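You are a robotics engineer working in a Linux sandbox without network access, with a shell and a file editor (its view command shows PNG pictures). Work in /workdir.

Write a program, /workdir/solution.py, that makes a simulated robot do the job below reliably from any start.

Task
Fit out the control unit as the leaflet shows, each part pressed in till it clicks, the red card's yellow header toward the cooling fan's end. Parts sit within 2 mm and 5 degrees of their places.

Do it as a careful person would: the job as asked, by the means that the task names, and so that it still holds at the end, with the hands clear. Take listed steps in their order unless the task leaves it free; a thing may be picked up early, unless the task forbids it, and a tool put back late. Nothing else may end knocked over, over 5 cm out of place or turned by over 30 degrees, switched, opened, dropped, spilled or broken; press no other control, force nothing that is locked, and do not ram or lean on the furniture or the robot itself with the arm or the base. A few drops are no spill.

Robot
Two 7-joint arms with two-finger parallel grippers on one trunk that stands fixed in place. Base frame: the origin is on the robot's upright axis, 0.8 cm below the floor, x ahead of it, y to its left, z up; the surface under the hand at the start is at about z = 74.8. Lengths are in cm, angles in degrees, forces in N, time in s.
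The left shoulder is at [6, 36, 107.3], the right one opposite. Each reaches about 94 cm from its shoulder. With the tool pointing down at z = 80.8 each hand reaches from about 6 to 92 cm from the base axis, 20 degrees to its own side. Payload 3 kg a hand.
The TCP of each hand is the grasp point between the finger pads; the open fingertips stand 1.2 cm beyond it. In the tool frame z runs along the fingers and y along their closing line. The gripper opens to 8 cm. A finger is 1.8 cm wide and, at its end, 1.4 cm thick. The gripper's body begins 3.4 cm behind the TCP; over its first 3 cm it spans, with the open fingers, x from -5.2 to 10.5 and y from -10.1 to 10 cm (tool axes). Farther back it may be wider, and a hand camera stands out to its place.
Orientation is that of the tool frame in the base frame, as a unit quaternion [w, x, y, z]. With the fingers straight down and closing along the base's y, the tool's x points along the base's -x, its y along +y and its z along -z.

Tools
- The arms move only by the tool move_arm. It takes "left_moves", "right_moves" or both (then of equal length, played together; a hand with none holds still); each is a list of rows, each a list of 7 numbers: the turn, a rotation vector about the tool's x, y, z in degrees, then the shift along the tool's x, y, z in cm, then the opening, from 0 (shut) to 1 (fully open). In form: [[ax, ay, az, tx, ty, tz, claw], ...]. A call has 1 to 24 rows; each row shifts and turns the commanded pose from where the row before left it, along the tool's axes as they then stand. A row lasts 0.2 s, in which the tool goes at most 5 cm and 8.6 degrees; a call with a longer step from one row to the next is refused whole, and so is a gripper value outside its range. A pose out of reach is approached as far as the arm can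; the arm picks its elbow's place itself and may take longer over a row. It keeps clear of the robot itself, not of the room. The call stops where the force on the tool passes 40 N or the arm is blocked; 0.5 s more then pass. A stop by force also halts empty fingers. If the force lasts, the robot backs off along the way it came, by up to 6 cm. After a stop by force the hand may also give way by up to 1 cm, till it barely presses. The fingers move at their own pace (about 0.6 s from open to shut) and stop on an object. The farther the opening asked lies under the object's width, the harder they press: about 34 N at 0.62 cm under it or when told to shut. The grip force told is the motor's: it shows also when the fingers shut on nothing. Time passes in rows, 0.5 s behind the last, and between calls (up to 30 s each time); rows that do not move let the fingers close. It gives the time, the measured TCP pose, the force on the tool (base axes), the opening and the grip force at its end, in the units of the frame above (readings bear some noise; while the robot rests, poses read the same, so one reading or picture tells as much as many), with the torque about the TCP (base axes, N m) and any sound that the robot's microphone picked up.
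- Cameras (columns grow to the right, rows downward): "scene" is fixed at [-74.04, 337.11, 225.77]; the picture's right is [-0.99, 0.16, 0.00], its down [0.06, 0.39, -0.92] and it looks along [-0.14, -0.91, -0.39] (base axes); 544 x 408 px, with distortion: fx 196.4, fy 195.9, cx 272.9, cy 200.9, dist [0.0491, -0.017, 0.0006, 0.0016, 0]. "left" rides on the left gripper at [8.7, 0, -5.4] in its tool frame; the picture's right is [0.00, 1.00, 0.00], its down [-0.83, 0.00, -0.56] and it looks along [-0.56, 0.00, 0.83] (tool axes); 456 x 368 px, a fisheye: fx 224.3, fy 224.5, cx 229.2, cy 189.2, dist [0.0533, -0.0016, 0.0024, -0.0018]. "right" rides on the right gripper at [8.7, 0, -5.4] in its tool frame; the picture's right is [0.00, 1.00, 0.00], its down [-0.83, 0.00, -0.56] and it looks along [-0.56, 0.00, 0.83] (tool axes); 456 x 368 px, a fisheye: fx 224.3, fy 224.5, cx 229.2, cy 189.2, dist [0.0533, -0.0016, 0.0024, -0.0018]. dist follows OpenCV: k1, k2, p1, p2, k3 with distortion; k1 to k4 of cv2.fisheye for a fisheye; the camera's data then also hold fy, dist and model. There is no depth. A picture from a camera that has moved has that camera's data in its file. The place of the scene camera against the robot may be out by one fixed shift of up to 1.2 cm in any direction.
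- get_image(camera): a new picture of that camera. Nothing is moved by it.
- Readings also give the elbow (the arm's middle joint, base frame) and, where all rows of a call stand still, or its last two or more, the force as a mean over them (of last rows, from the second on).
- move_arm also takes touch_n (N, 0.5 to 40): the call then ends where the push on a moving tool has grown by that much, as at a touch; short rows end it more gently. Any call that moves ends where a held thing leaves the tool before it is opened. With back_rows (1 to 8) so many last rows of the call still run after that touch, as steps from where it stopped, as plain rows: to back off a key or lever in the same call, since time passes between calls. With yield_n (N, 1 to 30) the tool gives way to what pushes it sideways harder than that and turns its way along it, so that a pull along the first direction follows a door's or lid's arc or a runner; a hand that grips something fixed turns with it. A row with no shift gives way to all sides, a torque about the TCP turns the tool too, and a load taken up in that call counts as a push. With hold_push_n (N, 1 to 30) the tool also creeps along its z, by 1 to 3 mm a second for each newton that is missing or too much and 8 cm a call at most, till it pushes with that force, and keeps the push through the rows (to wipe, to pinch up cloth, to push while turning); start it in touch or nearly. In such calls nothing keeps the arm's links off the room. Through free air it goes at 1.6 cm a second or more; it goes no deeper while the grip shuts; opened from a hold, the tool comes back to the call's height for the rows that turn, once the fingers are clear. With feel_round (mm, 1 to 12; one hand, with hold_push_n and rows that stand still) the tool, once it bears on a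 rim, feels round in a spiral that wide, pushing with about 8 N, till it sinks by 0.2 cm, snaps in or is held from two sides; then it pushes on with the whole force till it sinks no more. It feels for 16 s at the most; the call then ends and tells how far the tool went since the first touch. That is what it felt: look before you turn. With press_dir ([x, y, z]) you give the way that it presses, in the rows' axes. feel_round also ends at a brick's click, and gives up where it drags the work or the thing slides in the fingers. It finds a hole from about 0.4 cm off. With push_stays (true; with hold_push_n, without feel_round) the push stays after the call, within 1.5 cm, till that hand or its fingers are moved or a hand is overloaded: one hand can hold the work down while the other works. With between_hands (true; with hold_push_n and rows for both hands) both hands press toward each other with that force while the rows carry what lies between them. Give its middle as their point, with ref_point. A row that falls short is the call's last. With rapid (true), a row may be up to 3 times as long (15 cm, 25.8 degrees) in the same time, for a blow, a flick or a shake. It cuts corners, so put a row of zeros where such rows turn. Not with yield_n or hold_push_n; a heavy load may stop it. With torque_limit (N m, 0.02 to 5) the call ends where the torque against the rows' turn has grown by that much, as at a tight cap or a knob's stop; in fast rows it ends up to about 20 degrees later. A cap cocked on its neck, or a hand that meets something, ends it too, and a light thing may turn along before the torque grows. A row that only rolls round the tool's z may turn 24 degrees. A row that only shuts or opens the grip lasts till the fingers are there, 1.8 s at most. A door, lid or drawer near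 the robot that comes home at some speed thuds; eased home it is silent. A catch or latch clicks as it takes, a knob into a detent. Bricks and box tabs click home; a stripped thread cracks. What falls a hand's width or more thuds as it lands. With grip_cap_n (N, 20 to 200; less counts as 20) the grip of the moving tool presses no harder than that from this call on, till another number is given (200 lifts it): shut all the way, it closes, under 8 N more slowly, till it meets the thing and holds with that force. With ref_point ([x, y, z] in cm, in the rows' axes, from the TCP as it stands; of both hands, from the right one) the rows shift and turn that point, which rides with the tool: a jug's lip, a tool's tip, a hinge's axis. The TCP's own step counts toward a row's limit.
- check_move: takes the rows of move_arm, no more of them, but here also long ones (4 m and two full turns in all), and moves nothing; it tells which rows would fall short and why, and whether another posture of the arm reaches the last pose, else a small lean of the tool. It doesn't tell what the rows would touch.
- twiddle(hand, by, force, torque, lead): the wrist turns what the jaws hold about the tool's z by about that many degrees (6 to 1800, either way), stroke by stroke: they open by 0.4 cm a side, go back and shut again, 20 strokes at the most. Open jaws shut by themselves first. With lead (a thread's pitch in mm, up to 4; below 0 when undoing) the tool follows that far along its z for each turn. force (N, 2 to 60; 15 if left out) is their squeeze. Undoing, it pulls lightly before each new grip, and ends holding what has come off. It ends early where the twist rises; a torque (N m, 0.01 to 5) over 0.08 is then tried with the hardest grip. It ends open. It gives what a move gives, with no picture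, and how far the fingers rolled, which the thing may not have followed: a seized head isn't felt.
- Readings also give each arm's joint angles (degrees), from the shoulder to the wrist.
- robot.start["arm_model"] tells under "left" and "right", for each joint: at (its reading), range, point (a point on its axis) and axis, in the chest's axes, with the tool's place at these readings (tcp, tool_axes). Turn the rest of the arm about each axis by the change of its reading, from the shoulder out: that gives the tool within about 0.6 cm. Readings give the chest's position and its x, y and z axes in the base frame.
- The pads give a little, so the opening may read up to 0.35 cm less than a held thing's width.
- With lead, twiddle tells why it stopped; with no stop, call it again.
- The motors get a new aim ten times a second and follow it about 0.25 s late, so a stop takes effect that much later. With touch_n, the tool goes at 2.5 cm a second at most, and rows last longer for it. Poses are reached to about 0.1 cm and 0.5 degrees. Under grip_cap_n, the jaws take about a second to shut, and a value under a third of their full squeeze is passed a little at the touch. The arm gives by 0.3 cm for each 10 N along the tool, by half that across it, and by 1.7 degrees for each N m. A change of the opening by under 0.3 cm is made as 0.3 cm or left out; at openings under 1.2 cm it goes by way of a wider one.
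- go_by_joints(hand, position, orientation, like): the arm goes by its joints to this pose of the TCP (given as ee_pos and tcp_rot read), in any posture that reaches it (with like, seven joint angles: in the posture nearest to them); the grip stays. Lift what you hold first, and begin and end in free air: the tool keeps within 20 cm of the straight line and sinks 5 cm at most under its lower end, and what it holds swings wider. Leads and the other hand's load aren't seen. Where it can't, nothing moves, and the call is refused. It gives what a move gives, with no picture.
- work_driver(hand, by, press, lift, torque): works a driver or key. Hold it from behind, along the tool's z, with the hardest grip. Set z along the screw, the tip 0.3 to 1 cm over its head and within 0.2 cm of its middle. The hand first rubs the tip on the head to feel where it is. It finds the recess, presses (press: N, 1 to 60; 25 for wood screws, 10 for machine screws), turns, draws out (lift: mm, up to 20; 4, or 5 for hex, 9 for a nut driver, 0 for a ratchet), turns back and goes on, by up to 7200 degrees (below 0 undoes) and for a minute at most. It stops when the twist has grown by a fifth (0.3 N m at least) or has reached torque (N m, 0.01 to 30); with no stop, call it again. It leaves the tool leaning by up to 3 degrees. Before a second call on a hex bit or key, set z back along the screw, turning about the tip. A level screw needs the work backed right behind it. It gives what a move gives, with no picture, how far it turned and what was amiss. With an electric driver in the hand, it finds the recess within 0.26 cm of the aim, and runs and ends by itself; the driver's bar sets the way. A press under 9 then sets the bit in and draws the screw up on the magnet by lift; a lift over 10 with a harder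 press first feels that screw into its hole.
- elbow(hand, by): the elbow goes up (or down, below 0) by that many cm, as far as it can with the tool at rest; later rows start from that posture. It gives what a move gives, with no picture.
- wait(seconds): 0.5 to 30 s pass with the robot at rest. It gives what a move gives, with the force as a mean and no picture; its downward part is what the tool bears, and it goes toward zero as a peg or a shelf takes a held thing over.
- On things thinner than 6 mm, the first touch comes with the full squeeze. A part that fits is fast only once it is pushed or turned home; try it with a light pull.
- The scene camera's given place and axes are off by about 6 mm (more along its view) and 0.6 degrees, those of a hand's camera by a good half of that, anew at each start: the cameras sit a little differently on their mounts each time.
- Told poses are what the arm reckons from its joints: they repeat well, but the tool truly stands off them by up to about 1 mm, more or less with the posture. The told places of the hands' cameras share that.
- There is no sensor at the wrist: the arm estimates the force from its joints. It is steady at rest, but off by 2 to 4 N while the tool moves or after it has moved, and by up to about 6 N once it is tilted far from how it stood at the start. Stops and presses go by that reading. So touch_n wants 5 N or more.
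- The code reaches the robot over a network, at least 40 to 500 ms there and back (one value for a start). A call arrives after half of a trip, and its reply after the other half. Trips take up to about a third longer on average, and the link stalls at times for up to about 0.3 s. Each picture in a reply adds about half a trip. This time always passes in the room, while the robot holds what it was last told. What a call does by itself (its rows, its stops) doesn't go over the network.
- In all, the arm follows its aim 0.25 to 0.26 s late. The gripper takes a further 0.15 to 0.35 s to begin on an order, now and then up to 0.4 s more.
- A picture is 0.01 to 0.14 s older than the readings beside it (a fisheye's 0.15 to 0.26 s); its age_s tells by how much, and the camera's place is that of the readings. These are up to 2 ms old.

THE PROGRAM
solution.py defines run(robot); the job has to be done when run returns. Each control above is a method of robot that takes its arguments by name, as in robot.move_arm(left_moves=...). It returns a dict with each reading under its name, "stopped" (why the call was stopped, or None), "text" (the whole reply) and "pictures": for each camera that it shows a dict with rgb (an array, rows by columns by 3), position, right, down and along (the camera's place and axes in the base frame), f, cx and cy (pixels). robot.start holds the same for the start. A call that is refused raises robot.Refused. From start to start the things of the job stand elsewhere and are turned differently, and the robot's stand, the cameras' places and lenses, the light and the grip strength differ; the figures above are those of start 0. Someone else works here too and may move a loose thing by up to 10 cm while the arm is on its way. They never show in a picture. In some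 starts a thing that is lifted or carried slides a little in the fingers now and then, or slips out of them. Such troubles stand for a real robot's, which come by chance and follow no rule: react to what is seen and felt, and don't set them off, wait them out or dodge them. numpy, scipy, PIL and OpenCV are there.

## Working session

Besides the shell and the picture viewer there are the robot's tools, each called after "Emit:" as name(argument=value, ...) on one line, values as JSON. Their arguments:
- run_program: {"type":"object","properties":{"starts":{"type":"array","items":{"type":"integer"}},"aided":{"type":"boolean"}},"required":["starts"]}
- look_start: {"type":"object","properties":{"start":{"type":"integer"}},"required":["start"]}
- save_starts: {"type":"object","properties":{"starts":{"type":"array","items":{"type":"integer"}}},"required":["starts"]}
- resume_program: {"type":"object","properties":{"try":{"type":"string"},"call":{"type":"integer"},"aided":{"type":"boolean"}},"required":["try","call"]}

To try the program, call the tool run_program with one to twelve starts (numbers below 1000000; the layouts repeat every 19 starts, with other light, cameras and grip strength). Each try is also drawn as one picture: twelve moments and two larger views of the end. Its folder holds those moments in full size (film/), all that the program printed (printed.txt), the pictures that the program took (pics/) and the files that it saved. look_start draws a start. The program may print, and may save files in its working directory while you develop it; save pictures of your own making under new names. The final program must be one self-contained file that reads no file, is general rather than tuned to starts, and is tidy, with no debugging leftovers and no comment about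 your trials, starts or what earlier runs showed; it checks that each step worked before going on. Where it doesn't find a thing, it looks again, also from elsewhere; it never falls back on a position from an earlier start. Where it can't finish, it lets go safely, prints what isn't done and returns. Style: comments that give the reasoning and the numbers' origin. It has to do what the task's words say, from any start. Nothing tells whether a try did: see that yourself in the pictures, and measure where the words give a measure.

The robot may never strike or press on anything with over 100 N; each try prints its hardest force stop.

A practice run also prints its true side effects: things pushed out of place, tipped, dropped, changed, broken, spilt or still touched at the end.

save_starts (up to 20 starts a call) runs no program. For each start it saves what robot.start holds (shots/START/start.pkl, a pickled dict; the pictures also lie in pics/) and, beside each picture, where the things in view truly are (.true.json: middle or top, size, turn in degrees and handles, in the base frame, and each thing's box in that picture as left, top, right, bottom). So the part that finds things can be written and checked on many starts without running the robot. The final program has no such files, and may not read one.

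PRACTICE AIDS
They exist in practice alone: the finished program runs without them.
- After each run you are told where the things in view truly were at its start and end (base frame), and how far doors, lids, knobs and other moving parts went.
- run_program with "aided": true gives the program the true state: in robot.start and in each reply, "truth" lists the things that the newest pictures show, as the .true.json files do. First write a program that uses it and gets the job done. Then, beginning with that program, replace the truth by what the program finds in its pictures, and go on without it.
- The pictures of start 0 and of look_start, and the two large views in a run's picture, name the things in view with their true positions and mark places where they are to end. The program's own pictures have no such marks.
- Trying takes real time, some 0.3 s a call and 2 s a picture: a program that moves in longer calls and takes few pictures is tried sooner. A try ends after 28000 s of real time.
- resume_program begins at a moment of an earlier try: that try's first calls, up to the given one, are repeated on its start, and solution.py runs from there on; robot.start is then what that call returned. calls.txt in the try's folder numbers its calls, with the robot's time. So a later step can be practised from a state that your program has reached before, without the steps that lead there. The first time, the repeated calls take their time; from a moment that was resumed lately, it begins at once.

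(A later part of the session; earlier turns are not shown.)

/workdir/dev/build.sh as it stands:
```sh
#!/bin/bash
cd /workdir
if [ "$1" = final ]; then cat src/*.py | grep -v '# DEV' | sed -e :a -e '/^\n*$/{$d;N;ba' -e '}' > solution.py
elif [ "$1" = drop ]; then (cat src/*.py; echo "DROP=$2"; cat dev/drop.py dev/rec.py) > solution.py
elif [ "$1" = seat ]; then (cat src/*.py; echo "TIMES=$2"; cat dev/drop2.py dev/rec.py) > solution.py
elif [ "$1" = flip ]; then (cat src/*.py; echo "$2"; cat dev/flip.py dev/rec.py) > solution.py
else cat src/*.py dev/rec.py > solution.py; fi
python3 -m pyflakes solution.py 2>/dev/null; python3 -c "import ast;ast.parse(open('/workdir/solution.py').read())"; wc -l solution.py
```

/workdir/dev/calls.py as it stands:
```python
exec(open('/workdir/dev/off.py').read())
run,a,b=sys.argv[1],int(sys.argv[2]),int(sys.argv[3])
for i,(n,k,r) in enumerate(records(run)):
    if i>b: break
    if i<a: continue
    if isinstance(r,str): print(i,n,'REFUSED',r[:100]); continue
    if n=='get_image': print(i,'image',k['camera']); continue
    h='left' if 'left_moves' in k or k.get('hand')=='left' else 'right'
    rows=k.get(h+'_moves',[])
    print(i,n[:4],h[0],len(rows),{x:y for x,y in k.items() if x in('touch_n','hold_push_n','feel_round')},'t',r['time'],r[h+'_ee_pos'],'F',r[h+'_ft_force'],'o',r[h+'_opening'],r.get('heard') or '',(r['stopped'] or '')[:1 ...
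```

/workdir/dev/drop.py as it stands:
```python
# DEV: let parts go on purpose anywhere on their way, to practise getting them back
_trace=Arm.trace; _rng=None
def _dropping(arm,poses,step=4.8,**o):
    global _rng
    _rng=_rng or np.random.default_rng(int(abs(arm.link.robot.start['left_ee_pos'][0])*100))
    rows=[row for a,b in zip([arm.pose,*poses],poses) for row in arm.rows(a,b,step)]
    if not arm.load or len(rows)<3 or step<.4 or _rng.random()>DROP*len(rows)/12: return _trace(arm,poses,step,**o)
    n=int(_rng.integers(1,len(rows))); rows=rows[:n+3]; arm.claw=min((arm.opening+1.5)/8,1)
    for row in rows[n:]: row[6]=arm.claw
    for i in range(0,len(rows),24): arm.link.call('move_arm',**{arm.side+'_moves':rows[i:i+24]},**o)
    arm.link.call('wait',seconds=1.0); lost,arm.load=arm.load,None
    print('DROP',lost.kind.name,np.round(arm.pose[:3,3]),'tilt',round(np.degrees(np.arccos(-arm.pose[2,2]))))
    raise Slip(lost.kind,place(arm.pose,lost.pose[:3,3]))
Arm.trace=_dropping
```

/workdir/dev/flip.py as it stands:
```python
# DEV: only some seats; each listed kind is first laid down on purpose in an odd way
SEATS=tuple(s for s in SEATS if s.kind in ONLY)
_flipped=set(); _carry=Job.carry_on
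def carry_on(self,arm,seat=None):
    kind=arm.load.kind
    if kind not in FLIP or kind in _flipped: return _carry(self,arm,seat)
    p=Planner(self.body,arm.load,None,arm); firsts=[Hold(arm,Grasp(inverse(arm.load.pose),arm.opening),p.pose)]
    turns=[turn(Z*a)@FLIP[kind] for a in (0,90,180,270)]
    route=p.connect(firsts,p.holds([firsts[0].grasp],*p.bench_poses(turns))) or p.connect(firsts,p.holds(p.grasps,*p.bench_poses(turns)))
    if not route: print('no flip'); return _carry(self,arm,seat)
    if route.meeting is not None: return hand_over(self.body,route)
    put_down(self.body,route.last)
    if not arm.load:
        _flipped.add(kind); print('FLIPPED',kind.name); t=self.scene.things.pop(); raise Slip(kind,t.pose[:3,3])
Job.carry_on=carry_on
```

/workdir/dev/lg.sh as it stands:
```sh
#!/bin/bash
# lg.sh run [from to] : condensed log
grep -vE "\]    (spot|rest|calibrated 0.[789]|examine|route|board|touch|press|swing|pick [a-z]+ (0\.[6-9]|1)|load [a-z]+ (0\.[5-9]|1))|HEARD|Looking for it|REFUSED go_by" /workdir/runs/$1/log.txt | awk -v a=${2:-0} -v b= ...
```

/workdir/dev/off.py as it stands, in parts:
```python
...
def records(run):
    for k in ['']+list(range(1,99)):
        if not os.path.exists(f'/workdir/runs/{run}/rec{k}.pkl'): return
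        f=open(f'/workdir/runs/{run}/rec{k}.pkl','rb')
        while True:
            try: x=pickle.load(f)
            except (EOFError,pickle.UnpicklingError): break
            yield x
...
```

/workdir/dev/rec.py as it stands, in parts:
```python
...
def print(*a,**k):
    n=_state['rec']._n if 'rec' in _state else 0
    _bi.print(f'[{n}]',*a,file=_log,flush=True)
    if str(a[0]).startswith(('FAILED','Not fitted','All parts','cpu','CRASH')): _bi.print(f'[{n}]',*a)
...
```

```bash
cd /workdir && cat > dev/t110.py <<'E'
exec(open('/workdir/dev/off.py').read())
run=sys.argv[1]; pat=sys.argv[2]; a=int(sys.argv[3]) if len(sys.argv)>3 else 0; b=int(sys.argv[4]) if len(sys.argv)>4 else 1e9
rs=records(run); last=None
for i,(n,k,r) in enumerate(rs):
    if isinstance(r,str) or i<a or i>b: continue
    cur=[(t['name'][:14],tuple(t['centre']),t['tilt']) for t in (r.get('truth') or []) if pat in t['name']]
    if cur and cur!=last and not (last and set(cur)<=set(last)):
        print(i,[c for c in cur if not last or c not in last]); last=list(set((last or [])+cur))
E
python3 dev/t110.py 033_start205 pillar 700 1100 | cut -c1-250; python3 dev/t110.py 033_start205 "block" 1660 1900 | cut -c1-300
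```

```text
700 [('board pillar', (50.0, -3.8, 75.6), 90), ('board pillar', (67.7, 1.6, 75.6), 90), ('board pillar', (58.9, -14.5, 75.6), 90)]
765 [('board pillar', (58.7, -14.6, 75.6), 90)]
766 [('board pillar', (58.7, -14.5, 83.3), 90)]
767 [('board pillar', (58.7, -14.6, 83.3), 90)]
769 [('board pillar', (58.0, -17.7, 83.3), 90)]
770 [('board pillar', (57.1, -18.3, 89.8), 38)]
771 [('board pillar', (57.1, -18.3, 89.7), 38)]
781 [('board pillar', (57.1, -19.0, 84.4), 1)]
782 [('board pillar', (47.5, 17.4, 84.3), 1)]
783 [('board pillar', (47.5, 17.3, 84.3), 1)]
785 [('board pillar', (47.4, 17.4, 84.4), 1)]
786 [('board pillar', (47.5, 17.3, 79.7), 1)]
787 [('board pillar', (47.4, 17.4, 78.5), 0)]
788 [('board pillar', (47.5, 17.4, 78.3), 1)]
789 [('board pillar', (47.5, 17.4, 78.3), 0)]
807 [('board pillar', (67.7, 1.6, 83.3), 90)]
810 [('board pillar', (55.8, -17.6, 83.4), 90)]
811 [('board pillar', (57.0, -18.5, 88.5), 54)]
812 [('board pillar', (57.0, -18.4, 88.5), 54)]
815 [('board pillar', (57.1, -18.4, 88.5), 54)]
816 [('board pillar', (57.2, -18.4, 88.5), 54)]
819 [('board pillar', (57.1, -19.0, 84.5), 1)]
820 [('board pillar', (45.4, 26.8, 84.4), 2)]
821 [('board pillar', (45.4, 26.8, 89.4), 2)]
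822 [('board pillar', (45.3, 26.8, 89.5), 2)]
823 [('board pillar', (45.2, 26.8, 84.5), 2)]
826 [('board pillar', (45.3, 26.9, 84.5), 1)]
827 [('board pillar', (45.4, 26.8, 79.9), 1)]
828 [('board pillar', (45.3, 26.9, 78.5), 1)]
829 [('board pillar', (45.3, 26.9, 78.3), 1)]
830 [('board pillar', (45.3, 26.9, 78.3), 0)]
845 [('board pillar', (50.0, -3.9, 75.6), 90)]
846 [('board pillar', (50.0, -3.9, 83.3), 90)]
847 [('board pillar', (49.9, -3.9, 83.4), 90)]
849 [('board pillar', (55.9, -17.8, 83.4), 90)]
850 [('board pillar', (57.1, -18.0, 89.3), 14)]
855 [('board pillar', (57.0, -18.0, 89.3), 14)]
856 [('board pillar', (57.1, -18.0, 89.2), 14)]
861 [('board pillar', (57.1, -18.3, 84.4), 1)]
862 [('board pillar', (50.8, 18.1, 84.3), 2)]
863 [('board pillar', (50.9, 18.1, 84.3), 2)]
865 [('board pillar', (51.0, 18.2, 84.4), 2)]
866 [('board pillar', (51.0, 18.2, 78.5), 0)]
917 [('board pillar', (51.1, 18.1, 78.5), 1)]
918 [('board pillar', (51.0, 18.2, 84.3), 1)]
919 [('board pillar', (51.0, 18.1, 84.3), 1)]
921 [('board pillar', (60.0, -6.1, 84.4), 1)]
922 [('board pillar', (60.0, -6.2, 84.4), 1)]
924 [('board pillar', (60.2, -6.0, 77.8), 0)]
925 [('board pillar', (60.2, -6.1, 76.6), 0)]
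942 [('board pillar', (60.2, -6.1, 84.4), 0)]
945 [('board pillar', (51.1, 18.1, 84.3), 1)]
948 [('board pillar', (51.1, 18.2, 84.3), 1)]
949 [('board pillar', (51.1, 18.1, 79.9), 1)]
950 [('board pillar', (51.1, 18.2, 78.5), 1)]
951 [('board pillar', (51.1, 18.2, 78.3), 1)]
952 [('board pillar', (51.0, 18.2, 78.3), 0)]
982 [('board pillar', (-15.1, 40.9, 1.6), 90)]
1660 [('three-way term', (58.2, 48.5, 75.7), 90), ('five-way termi', (38.8, 41.3, 75.7), 90), ('two-way termin', (34.2, -1.7, 75.7), 90), ('four-way termi', (48.6, 39.0, 75.7), 90)]
1674 [('three-way term', (58.2, 48.4, 75.7), 90)]
1675 [('three-way term', (58.2, 48.4, 83.5), 90)]
1678 [('three-way term', (68.4, 12.2, 75.7), 90)]
1705 [('three-way term', (68.4, 12.3, 75.7), 90)]
1706 [('three-way term', (68.4, 12.3, 83.6), 90)]
1709 [('three-way term', (56.9, -18.2, 75.8), 90)]
1710 [('three-way term', (57.0, -18.2, 75.7), 90)]
1740 [('three-way term', (57.0, -18.2, 83.5), 90)]
1743 [('three-way term', (57.0, -17.9, 83.5), 90)]
1744 [('three-way term', (57.1, -18.1, 89.0), 54)]
1745 [('three-way term', (57.1, -18.0, 89.0), 54)]
1746 [('three-way term', (57.0, -18.1, 89.0), 54)]
1748 [('three-way term', (57.1, -18.0, 89.1), 53)]
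1750 [('three-way term', (57.1, -18.0, 89.0), 53)]
1751 [('three-way term', (57.1, -18.0, 89.1), 52)]
1754 [('three-way term', (57.0, -18.0, 89.1), 52)]
1755 [('three-way term', (57.1, -19.1, 84.0), 1)]
1756 [('three-way term', (58.9, 6.6, 83.9), 1)]
1757 [('three-way term', (59.0, 6.6, 83.9), 1)]
1759 [('three-way term', (59.0, 6.7, 84.0), 1)]
1760 [('three-way term', (59.1, 6.7, 79.7), 1)]
1761 [('three-way term', (59.1, 6.7, 78.3), 1)]
1762 [('three-way term', (59.1, 6.7, 78.2), 0)]
1780 [('five-way termi', (38.7, 41.3, 83.6), 90)]
1783 [('five-way termi', (20.8, 3.3, 50.9), 138), ('two-way termin', (33.2, -4.7, 75.7), 90)]
1784 [('five-way termi', (18.1, 1.8, 5.4), 90)]
```

```bash
cd /workdir && python3 dev/t110.py 033_start205 pillar 0 700 | cut -c1-250;  python3 dev/t110.py 033_start205 fan 440 560 | cut -c1-150; python3 dev/calls.py 033_start205 1778 1785 | cut -c1-250
```

```text
0 [('board pillar', (32.4, 22.0, 75.6), 90), ('board pillar', (50.0, -3.8, 75.6), 90), ('board pillar', (67.7, 1.6, 75.6), 90)]
28 [('board pillar', (58.9, -14.5, 75.6), 90)]
502 [('board pillar', (27.9, 27.6, 75.6), 90)]
503 [('board pillar', (-10.8, 41.7, 7.7), 160)]
504 [('board pillar', (-15.1, 40.9, 1.6), 90)]
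440 [('cooling fan', (59.2, -7.2, 75.8), 0)]
465 [('cooling fan', (59.2, -7.1, 75.8), 0)]
466 [('cooling fan', (59.1, -7.2, 83.6), 0)]
469 [('cooling fan', (43.9, -4.4, 75.8), 0)]
499 [('cooling fan', (43.9, -4.5, 83.6), 0)]
500 [('cooling fan', (43.9, -4.4, 83.6), 0)]
502 [('cooling fan', (32.7, 21.6, 75.8), 0)]
534 [('cooling fan', (32.7, 21.7, 75.8), 0)]
535 [('cooling fan', (32.7, 21.7, 83.6), 0)]
538 [('cooling fan', (40.6, 25.8, 83.7), 0)]
541 [('cooling fan', (40.4, 25.8, 83.6), 0)]
542 [('cooling fan', (40.5, 25.7, 81.0), 1)]
543 [('cooling fan', (40.5, 25.8, 79.8), 1)]
544 [('cooling fan', (40.6, 25.8, 79.7), 0)]
1778 move l 18 {'touch_n': 8} t 3762.1 [38.1, 40.4, 76.5] F [-0.2, 0.5, -1.1] o 5.5  
1779 move l 1 {} t 3764.0 [38.1, 40.39, 76.51] F [0.0, 0.4, -1.1] o 4.25  
1780 move l 4 {} t 3765.6 [38.02, 40.41, 84.36] F [-0.1, -0.7, -0.4] o 4.25  
1781 wait r 0 {} t 3767.0 [54.0, -58.01, 104.31] F [0.4, -1.2, 0.7] o 2.72  
1782 image left
1783 move l 17 {} t 3772.5 [41.39, -0.74, 86.8] F [-0.8, -1.1, 0.2] o 5.75  
1784 wait r 0 {} t 3774.3 [53.99, -57.98, 104.29] F [-0.1, -0.6, 0.3] o 2.72 thud 
1785 move l 5 {} t 3776.7 [36.74, 6.87, 90.11] F [0.0, -0.6, -0.8] o 8.0  
```

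```bash
cd /workdir && cat src/30_arm.py src/70_travel.py
```

```text
# ------------------------------------------------------------------ the arms

FINGERTIP = 1.2    # beyond the TCP
PAD = 0.9          # half a finger's width
CAMERA = frame(Y, (-0.5627, 0, 0.8266), (8.7, 0, -5.4))  # in the tool frame, as the robot's data sheet gives it
TOOL_DOWN = frame(-X, -Z)
# Where an idle hand waits: high up, off to its own side, and so far out that the upper arm does not lean back.
PARKED = (54, 58, 104)
# Elbow up and wrist unbent: the middle of the arms' room to move.
RELAXED = np.array([0, 0, 0, 120, 0, 60, -45.0])


def hand_boxes(opening):
    """The hand in its tool frame: the data sheet's extents, split up as the other hand's camera shows them."""
    half = opening / 2
    fingers = [(-w, w, side * (half + inner), side * (half + outer), z0, z1) for side in (-1, 1)
               for w, inner, outer, z0, z1 in ((PAD, 0, 1.4, -0.5, FINGERTIP), (1.0, 0.7, 2.0, -1.4, -0.5),
                                               (1.1, 1.1, 2.7, -3.4, -1.4))]
    return Boxes.spanning(fingers + [
        (-2.3, 2.3, -10.1, 10.1, -5.5, -3.4), (-3.2, 3.2, -10.1, 10.1, -11, -5.5),  # body
        (-5.3, -2.5, -2.2, 2.2, -9, -4.2), (3.0, 11.0, -1.6, 1.6, -9.5, -4.6),      # box on its back, camera
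        (-5.5, 5.5, -5.5, 5.5, -28, -11)])                                          # wrist


def padded_hand(opening):
    """The hand with a margin: small at the fingers, which have to come close to things."""
    return hand_boxes(opening).grown([0.04] * 6 + [0.35] * 5)


class Kinematics:
    """One arm's forward and inverse kinematics, for stacks of postures."""

    def __init__(self, start, side):
        model = start["arm_model"][side]
        chest = frame(start["chest axes"][0], start["chest axes"][2], start["chest position"])
        self.zero = np.array(model["at"], float)
        self.low, self.high = np.array(model["range"], float).T
        self.points = place(chest, model["point"])
        self.axes = unit(model["axis"]) @ chest[:3, :3].T
        self.tool = chest @ frame(model["tool_axes"][0], model["tool_axes"][2], model["tcp"])
        self.cross = np.array([np.cross(np.eye(3), axis) for axis in self.axes])
        self.inward = -1 if side == "left" else 1  # the way that the first joint turns toward the other arm
        self.missed = []  # poses that the arm lately failed to get to; they count as strained

    def forward(self, joints):
        """Tool poses, and a point on and the direction of each joint's axis."""
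        angles = np.radians(np.atleast_2d(joints) - self.zero)[..., None, None]
        T = np.tile(np.eye(4), (len(angles), 1, 1))
        points, axes = [], []
        for j, K in enumerate(self.cross):
            points.append(T[:, :3, :3] @ self.points[j] + T[:, :3, 3])
            axes.append(T[:, :3, :3] @ self.axes[j])
            T[:, :3, :3] = T[:, :3, :3] @ (np.eye(3) + np.sin(angles[:, j]) * K + (1 - np.cos(angles[:, j])) * K @ K)
            T[:, :3, 3] = points[-1] - T[:, :3, :3] @ self.points[j]
        return T @ self.tool, np.stack(points, 1), np.stack(axes, 1)

    def correction(self, joints, offsets):
        """What turns a told pose into the true one in this posture, if the joints stand off their readings by so much."""
        told, true = self.forward([joints, joints + offsets])[0]
        return true @ inverse(told)

    def follow(self, poses, joints, relax=False, rounds=30):
        """Damped least squares from these postures to the poses; gives postures and whether they get there."""
        joints = np.array(np.broadcast_to(joints, (len(poses), 7)), float)
        lever = 30.0  # cm that weigh as much as a radian
        for i in range(rounds):
            T, points, axes = self.forward(joints)
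            error = np.hstack([(poses[:, :3, 3] - T[:, :3, 3]) / lever,
                               Rotation.from_matrix(poses[:, :3, :3] @ T[:, :3, :3].transpose(0, 2, 1)).as_rotvec()])
            J = np.concatenate([np.cross(axes, T[:, None, :3, 3] - points) / lever, axes], 2)
            drift = np.zeros_like(joints)
            if relax and i < rounds - 12:
                drift = np.radians(0.15 * (RELAXED - joints) * [1, 1, 1, 1, 1, 1, 0]
                                   + 0.6 * (np.clip(joints, self.low + 25, self.high - 25) - joints))
            missing = error - np.einsum("nji,nj->ni", J, drift)
            step = drift + (J @ np.linalg.solve(J.transpose(0, 2, 1) @ J + 1e-3 * np.eye(6), missing[..., None]))[..., 0]
            step /= np.maximum(1, 2 * abs(step).max(1, keepdims=True))
            joints = np.clip(joints + np.degrees(step), self.low + 2, self.high - 2)
        return joints, np.linalg.norm(error, axis=1) * lever < 0.05

    def strain(self, joints):
        """A cost for postures near a joint's stop, a stretched elbow, one swung far aside or back, or a reach under the other arm."""
        room = np.minimum(joints - self.low, self.high - joints)
        return (np.maximum(1 - room / 20, 0).sum(-1) * 2 + np.maximum(1 - (joints[..., 3] - 35) / 25, 0) * 2
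                + np.maximum(abs(joints[..., 2]) - 40, 0) / 20 + np.maximum(-joints[..., 1], 0) / 15
                + np.maximum(self.inward * joints[..., 0] - 55, 0) / 5)

    def solve(self, poses, room=6):
        """The easiest posture for each pose, with so many degrees of room at each joint, and its strain (infinite if none)."""
        seeds = RELAXED + np.outer((-110, 0, 110), np.eye(7)[6])
        joints, reached = self.follow(np.repeat(poses, 3, 0), np.tile(seeds, (len(poses), 1)), True, 45)
        # The elbow is straight at about 27 degrees.
        reached &= (joints[:, 3] > 32 + room) & (np.minimum(joints - self.low, self.high - joints).min(1) > room)
        strain = np.where(reached, self.strain(joints), np.inf).reshape(-1, 3)
        for missed in self.missed:  # within some 10 cm or 40 degrees
            strain += 20 * np.maximum(1 - np.linalg.norm((poses - missed) * (1, 1, 1, 0.1), axis=(1, 2)), 0)[:, None]
        return joints.reshape(-1, 3, 7)[np.arange(len(poses)), strain.argmin(1)], strain.min(1)


class Arm:
    """One arm with its gripper and camera. All calls to the robot go through here."""

    def __init__(self, link, side):
        self.link, self.side = link, side
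        self.sign = 1 if side == "left" else -1
        self.kinematics = Kinematics(link.robot.start, side)
        self.shoulder = self.kinematics.points[0]
        self.claw = 1.0
        self.mount = np.zeros(6)       # the camera's true place against its told one
        self.offsets = np.zeros(7)     # the joints' true angles against their told ones
        self.correction = np.eye(4)    # what these offsets come to in the present posture
        self.told_mount = inverse(self.pose) @ told_pose(link.robot.start["pictures"][side])
        self.palette = None
        self.load = None               # the Thing in the fingers, its pose in the tool frame

    def reading(self, name):
        return self.link.reply[f"{self.side}_{name}"]

    @property
    def pose(self):
        w, x, y, z = self.reading("tcp_rot")
        T = shift(self.reading("ee_pos"))
        T[:3, :3] = Rotation.from_quat([x, y, z, w]).as_matrix()
        return self.correction @ T

    @property
    def joints(self):
        return np.array(self.reading("joint angles"), float)

    @property
    def opening(self):
        return self.reading("opening")

    def boxes(self):
        """The hand with what it holds, in the tool frame."""
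        hand = padded_hand(max(self.opening, 8 * self.claw))
        return hand + self.load.boxes.at(self.load.pose) if self.load else hand

    def rows(self, start, goal, step=4.8, count=1):
        """Rows for a straight move; a row may go 5 cm and 8.6 degrees."""
        way = difference(start, goal)
        count = int(max(count, np.ceil(np.linalg.norm(way[:3]) / step), np.ceil(np.linalg.norm(way[3:]) / 8.3)))
        return [[float(v) for v in (*way[3:] / count, *way[:3] @ turn(way[3:] * i / count)[:3, :3] / count, self.claw)]
                for i in range(count)]

    def check_load(self):
        if self.load and "left the tool" in (self.link.reply["stopped"] or ""):
            self.link.call("wait", seconds=1.0)  # for the fingers to shut, and the part to come to rest
        if self.load and self.opening < 0.3:
            lost, self.load = self.load, None
            raise Slip(lost.kind, place(self.pose, lost.pose[:3, 3]))

    def arrive(self, goal):
        """Take in the readings after a move; tells whether the tool got to its goal."""
        there = not self.link.reply["stopped"] and (distance(goal, self.pose) < (0.5, 2.5)).all()
        self.correction = self.kinematics.correction(self.joints, self.offsets)
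        self.check_load()
        return there

    def trace(self, poses, step=4.8, **options):
        """Move in straight lines through these poses; tells whether the tool got to the last."""
        rows = [row for a, b in zip([self.pose, *poses], poses) for row in self.rows(a, b, step)]
        for i in range(0, len(rows), 24):
            if self.link.call("move_arm", **{self.side + "_moves": rows[i:i + 24]}, **options)["stopped"]:
                break
        return self.arrive(poses[-1])

    def move(self, goal, step=4.8, **options):
        return self.trace([goal], step, **options)

    def stay(self, rows=1, **options):
        """Rows that stand still: for the fingers to move or the tool to press."""
        self.link.call("move_arm", **{self.side + "_moves": [[0.0] * 6 + [self.claw]] * rows}, **options)
        self.check_load()

    def grip(self, opening):
        claw = float(np.clip(opening / 8, 0, 1))
        if claw != self.claw:
            self.claw = claw
            self.stay()

    def swing(self, goal, joints):
        """Go by the joints to this pose and posture; tells whether the tool got there."""
        told = inverse(self.correction) @ goal
        x, y, z, w = Rotation.from_matrix(told[:3, :3]).as_quat().tolist()
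        try:
            self.link.call("go_by_joints", hand=self.side, position=told[:3, 3].tolist(), orientation=[w, x, y, z],
                           like=joints.tolist())
        except self.link.robot.Refused:
            return False
        return self.arrive(goal)

    def look(self):
        self.link.call("wait", seconds=0.7)  # the arm settles, and a picture is up to 0.26 s old
        self.check_load()
        return View(self.link.robot.get_image(camera=self.side)["pictures"][self.side], self)


class Link:
    """Keeps the robot's latest readings and counts the clicks it has heard."""

    def __init__(self, robot):
        self.robot, self.reply, self.clicks = robot, robot.start, 0

    def call(self, control, **arguments):
        self.reply = getattr(self.robot, control)(**arguments)
        sound = str(self.reply.get("heard") or "")
        self.clicks += "snap" in sound or "click" in sound
        return self.reply


def move_together(goals):
    """Move both arms at once in straight lines; goals maps each arm to its pose."""
    count = max(len(arm.rows(arm.pose, goal)) for arm, goal in goals.items())
    rows = {arm.side + "_moves": arm.rows(arm.pose, goal, count=count) for arm, goal in goals.items()}
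    link = next(iter(goals)).link
    for i in range(0, count, 24):
        if link.call("move_arm", **{name: r[i:i + 24] for name, r in rows.items()})["stopped"]:
            break
    return all([arm.arrive(goal) for arm, goal in goals.items()])


def tool_for_camera(eye, tilt, heading):
    """The tool pose that puts the camera at the eye, looking so far off the vertical toward this heading."""
    return shift(eye) @ turn(Z * heading) @ turn(-Y * tilt) @ frame(Y, -Z) @ inverse(CAMERA)


# ------------------------------------------------------- moving about the bench

# The fitted unit is 6.3 cm high at the most. Anything may have been moved since it was last seen, so hands
# and loads travel higher than that. They go lower only straight down, right after a look, feeling for a touch.
CEILING = 7.5
REACH = 74  # from a shoulder in the ground plan, for a hand that points down just over the ceiling
ROOM = 2.0  # the arm lags behind its aim and cuts corners, so it needs this much round it on its way


class Body:
    """Both arms, moved about the scene without touching it or each other."""

    def __init__(self, robot, scene):
        self.link, self.scene = Link(robot), scene
        self.arms = Arm(self.link, "left"), Arm(self.link, "right")

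    def other(self, arm):
        return self.arms[arm is self.arms[0]]

    def clearance(self, boxes, poses, obstacles):
        """The room that these boxes have at each of the poses; just over the ceiling it is ROOM."""
        boxes = boxes.at(poses)
        return np.minimum(boxes.gap(obstacles), boxes.lowest() - self.scene.height - CEILING + ROOM)

    def hover(self, boxes, poses):
        """The poses raised straight up till the boxes are over the ceiling."""
        poses = np.array(poses)
        poses[..., 2, 3] += np.maximum(self.scene.height + CEILING + 0.3 - boxes.at(poses).lowest(), 0)
        return poses

    def stand_off(self, boxes, tool):
        """From where the hand goes down to this pose: over the ceiling, and in its pads' plane, so that they pass a part that lies aslant."""
        up = Z - tool[2, 1] * tool[:3, 1]
        return shift(up / up[2] * (self.hover(boxes, raised(tool, 3)) - tool)[2, 3]) @ tool

    def rise(self, arm):
        goal = self.hover(arm.boxes(), arm.pose)
        for _ in range(3):  # the first move after a press falls short by as much as the arm gave under it
            if goal[2, 3] < arm.pose[2, 3] + 0.8 or arm.move(goal, step=2.5):
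                return
        raise Trouble(f"the {arm.side} hand was stopped on its way up")

    def tracks(self, arm, goal):
        """Ground plans for the way to a goal: with a load over the open bench, then straight, then by the arm's mid range."""
        start, end = arm.pose[:2, 3], goal[:2, 3]
        if arm.load:
            places = np.vstack([end, start, WAYPOINTS[np.linalg.norm(WAYPOINTS - arm.shoulder[:2], axis=1) < REACH]])
            following, path = self.scene.safest_ways(places)[1], [1]
            while path[-1]:
                path.append(max(following[path[-1]], 0))
            yield places[path]
        yield np.array([start, end])
        yield np.array([start, arm.shoulder[:2] + 0.7 * REACH * unit((start + end) / 2 - arm.shoulder[:2]), end])

    def way(self, arm, track, goal, joints):
        """Poses along a track that turn as the joints would turn the tool, and whether the arm reaches them all.

        Turning the short way round could run the wrist into its stop.
        """
        def postures(count):
            return np.linspace(arm.joints, joints, count)

        rough = arm.kinematics.forward(postures(13))[0]
        angle = 12 * max(distance(a, b)[1] for a, b in zip(rough, rough[1:]))
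        run = np.r_[0, np.cumsum(np.linalg.norm(np.diff(track, axis=0), axis=1))]
        count = 2 + int(max(angle / 8, np.hypot(run[-1], goal[2, 3] - arm.pose[2, 3]) / (3 if arm.load else 4.6)))
        poses = arm.kinematics.forward(postures(count))[0]
        poses[:, :2, 3] = np.transpose([np.interp(np.linspace(0, run[-1], count), run, line) for line in track.T])
        poses[:, 2, 3] = np.linspace(arm.pose[2, 3], goal[2, 3], count)
        poses[0], poses[-1] = arm.pose, goal
        return poses, arm.kinematics.follow(poses, postures(count))[1].all()

    def travel(self, arm, goal, meeting=False, opening=None):
        """Go to a pose in free air, as low as is safe. Unless they are to meet, the other hand makes room."""
        (joints,), (strain,) = arm.kinematics.solve(goal[None], room=1)
        if np.isinf(strain):
            raise Trouble(f"the {arm.side} hand cannot reach there")
        self.rise(arm)
        for track in self.tracks(arm, goal):
            poses, reached = self.way(arm, track, goal, joints)
            if reached:
                break
        other = self.other(arm)
        if not meeting and min(arm.sign * (track[1:, 1] - other.pose[1, 3])) < 38:
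            self.park(other)
        if opening and not arm.load:
            arm.claw = min(opening / 8, 1.0)
        obstacles = self.scene.obstacles() + other.boxes().grown(1.0).at(other.pose)
        boxes = arm.boxes()
        room = min(ROOM, self.clearance(boxes, np.array([arm.pose, goal]), obstacles).min()) - 0.3
        for level in self.scene.height + np.array([0, 12, 15, 19, 25, 32]):
            poses[:, 2, 3] = np.maximum(poses[:, 2, 3], level)
            if self.clearance(boxes, poses, obstacles).min() >= room:
                break
        else:
            raise Trouble(f"the {arm.side} hand finds no free way")
        if not arm.trace([*poses, goal]) and self.link.reply["stopped"]:
            raise Trouble(f"the {arm.side} hand was stopped on its way")
        # The arm picks its elbow's place itself; now and then that has to be put right, in which it may sink by 5 cm.
        cramped = arm.kinematics.strain(arm.joints) > strain + (4 if arm.load else 1.5)
        if cramped or (distance(arm.pose, goal) > (0.4, 2)).any():
            print("   swing", arm.side, bool(arm.load), reached, np.round(arm.joints), np.round(joints), np.round(distance(arm.pose, goal), 1))  # DEV
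            arm.move(raised(arm.pose, 5))
            arm.swing(raised(goal, 5), joints)
            arm.move(goal)
        if (distance(arm.pose, goal) > (0.6, 3)).any():
            arm.kinematics.missed.append(goal)
            raise Trouble(f"the {arm.side} hand fell short")

    def carry_flat(self, arm, spot, flat):
        """Bring the load low over a spot, or as near as can be, with the tool leaning as in a pose in which the load lies flat.

        A part that slips while it travels aslant lands on an edge and tumbles far, so it is tipped only on the spot.
        """
        tipped = shift(0, 0, self.scene.height) @ shift(-spot[:3, 3]) @ spot @ turn_between(flat[2, :3], spot[2, :3])
        ways, homeward = list(itertools.product((0, 6, 12), (0, 45, -45))), unit(arm.shoulder[:2] - spot[:2, 3])
        goals = self.hover(arm.boxes(), [shift(*spot[:2, 3] + short * homeward, 0) @ turn(Z * yaw) @ tipped for short, yaw in ways])
        costs = self.effort(arm, goals, arm.boxes()) + [short / 3 for short, _ in ways]
        if costs.min() < 12:
            self.travel(arm, goals[costs.argmin()])
        else: print("   not flat", arm.side, np.round(spot[:3, 3]), np.round(costs))  # DEV

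    def park(self, arm):
        goal = shift(np.multiply(PARKED, (1, arm.sign, 1))) @ TOOL_DOWN
        if distance(arm.pose, goal)[0] > 1:
            self.travel(arm, goal, meeting=True)

    def effort(self, arm, poses, boxes=padded_hand(8)):
        """What it takes to go to each pose: infinite where there is no room or it is out of reach."""
        cost = np.full(len(poses), np.inf)
        free = self.clearance(boxes, poses, self.scene.obstacles()) >= ROOM
        if free.any():
            joints, strain = arm.kinematics.solve(poses[free])
            cost[free] = strain + abs(joints - arm.joints).max(1) / 60
        return cost
```

```bash
cd /workdir && for r in 206 207 208 209; do echo "== $r"; dev/lg.sh 033_start$r | cut -c1-1500; done; cp -r src src_ctx10; dev/build.sh
```

```text
== 206
[96] DROP orange relay [59. 1. 83.] tilt 0|[111] locate orange relay [59.5 1.2 76.4] 0.99|[127] located [59.22 1.22 77.5 ] [0.02 -0. 1. ] 0.86|ok|ok|[247] pick left 0.0 [0. 0. 0. 0. 0. 0.] 0.0|[247] the orange relay is no longer where it was.|[286] DROP orange relay [42. 3. 83.] tilt 0|ok|ok|[402] DROP cooling fan [58. -20. 82.] tilt 0|[418] locate cooling fan [53.6 -18.1 76.4] 0.88|[435] located [53.95 -17.06 76.91] [0.01 1. 0.01] 0.79|[470] load left 0.32 0.32 [0.01 0.01 0. ] [-0. 0.1 0. ]|ok|[515] DROP yellow fuse [54. 25. 84.] tilt 16|[527] locate yellow fuse [54.2 18.6 74.4] 0.86|[542] located [54.33 18.13 74.66] [-0.71 0. 0.7 ] 0.95|ok|ok|[663] DROP blue fuse [54. 23. 84.] tilt 14|[702] load right 0.3 0.3 [-0.02 0. -0.03] [0. 0.1 -0. ]|[717] DROP blue fuse [54. 11. 84.] tilt 1|ok|[800] DROP pillar [54. -11. 80.] tilt 1|[817] locate pillar [53.8 -11.1 76.4] 0.92|[835] located [53.7 -11.01 76.23] [0.04 -0.01 1. ] 0.71|[848] DROP pillar [54. -3. 84.] tilt 9|[864] locate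 pillar [53. -7.8 75.6] 0.85|[882] located [52.99 -7.78 75.61] [1. 0.01 -0.01] 0.92|[914] load left 0.45 0.45 [0.02 0.01 0. ] [0. -0.7 -0. ]|[930] DROP pillar [54. -11. 79.] tilt 1|[945] locate pillar [53.7 -11. 76.4] 0.92|[963] located [53.71 -11.01 76.39] [0.01 -0.01 -1. ] 0.72|[1001] DROP pillar [54. 9. 84.] tilt 0|[1017] locate pillar [56.6 -10. 77.6] 0.08|[1034] locate pillar [57.8 -8.4 79.2] 0.06|ok|ok|[1171] load left 0.25 0.25 [0.01 0.01 -0.02] [0. -1.1 -0. ]|ok|[1214] DROP pillar [54. 25. 87.] tilt 
== 207
ok|ok|[193] load right 0.05 0.05 [0.02 0. 0.03] [-0. 0.2 0. ]|[196] load right 0.04 0.04 [0.01 -0.01 0.03] [0. 0.1 -0. ]|ok|ok|[287] close_on 0.0 4.18|[289] the fingers missed the cooling fan.|ok|[373] DROP yellow fuse [58. -5. 86.] tilt 13|ok|ok|[481] DROP blue fuse [65. -22. 90.] tilt 51|[514] DROP blue fuse [66. -25. 88.] tilt 45|ok|ok|ok|[648] load right 0.3 0.3 [-0.06 -0. -0.08] [0. 0.2 0. ]|ok|ok|ok|ok|[792] DROP 5-way blk [49. -10. 84.] tilt 0|[836] DROP 5-way blk [57. 0. 85.] tilt 2|ok|ok|ok|[970] All parts are fitted.|[970] cpu 189 time 2123.9|
== 208
[104] DROP orange relay [61. 18. 84.] tilt 0|[142] close_on 0.0 2.97|[144] the fingers missed the orange relay.|ok|[223] SLIP|ok|ok|ok|ok|ok|[493] DROP red fuse [69. 22. 84.] tilt 0|[539] DROP red fuse [65. 16. 85.] tilt 0|[571] load left 0.24 0.24 [0.06 -0.01 0.06] [-0. 0. 0.]|[574] load left 0.09 0.09 [0.05 -0. 0.06] [-0. 0. 0.]|ok|ok|ok|ok|ok|ok|ok|[848] DROP 3-way blk [64. 11. 85.] tilt 18|ok|[928] DROP 5-way blk [68. 19. 87.] tilt 38|[961] SLIP|[991] DROP 5-way blk [69. 23. 84.] tilt 16|ok|[1060] DROP 2-way blk [77. 18. 86.] tilt 6|ok|[1115] DROP 4-way blk [64. 15. 84.] tilt 6|[1148] SLIP|ok|[1199] All parts are fitted.|[1199] cpu 263 time 2737.7|
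== 209
ok|ok|ok|ok|[242] load left 0.24 0.81 [0.03 -0. 0.5 ] [0. 1.6 -0. ]|ok|[267] DROP yellow fuse [58. 33. 84.] tilt 0|ok|ok|[363] close_on 0.0 2.79|[365] the fingers missed the blue fuse.|ok|[452] DROP pillar [54. 38. 84.] tilt 1|[464] locate pillar [62.8 25.7 77.4] 0.2|[479] locate pillar [64. 22.5 77. ] 0.16|[512] SLIP|[525] locate pillar [64.5 -4.1 76.6] 0.14|[542] locate pillar [57.3 -4.5 82.6] 0.07|ok|[623] load right 0.42 0.42 [-0.01 -0. -0.06] [-0. 0.3 0. ]|ok|[657] DROP pillar [66. 11. 85.] tilt 0|[671] locate pillar [66.3 7.8 77.8] 0.96|[689] located [66.33 7.81 77.75] [0.01 -0.01 1. ] 0.91|[701] load left 0.48 0.48 [0.01 0.01 -0.02] [0. 0.4 0. ]|ok|ok|[785] DROP logic card [51. 10. 84.] tilt 0|[799] locate logic card [50.2 8. 75.8] 1.0|[817] located [49.31 7.59 77.11] [-0.25 -0.02 0.97] 0.9|ok|ok|[927] SLIP|ok|ok|[1045] DROP 4-way blk [63. -28. 85.] tilt 15|[1085] load left 0.34 0.89 [0.3 0.03 0.47] [-0. -0.4 0. ]|ok|[1097] All parts are fitted.|[1097] cpu 165 time 2171.4|
2366 solution.py
```

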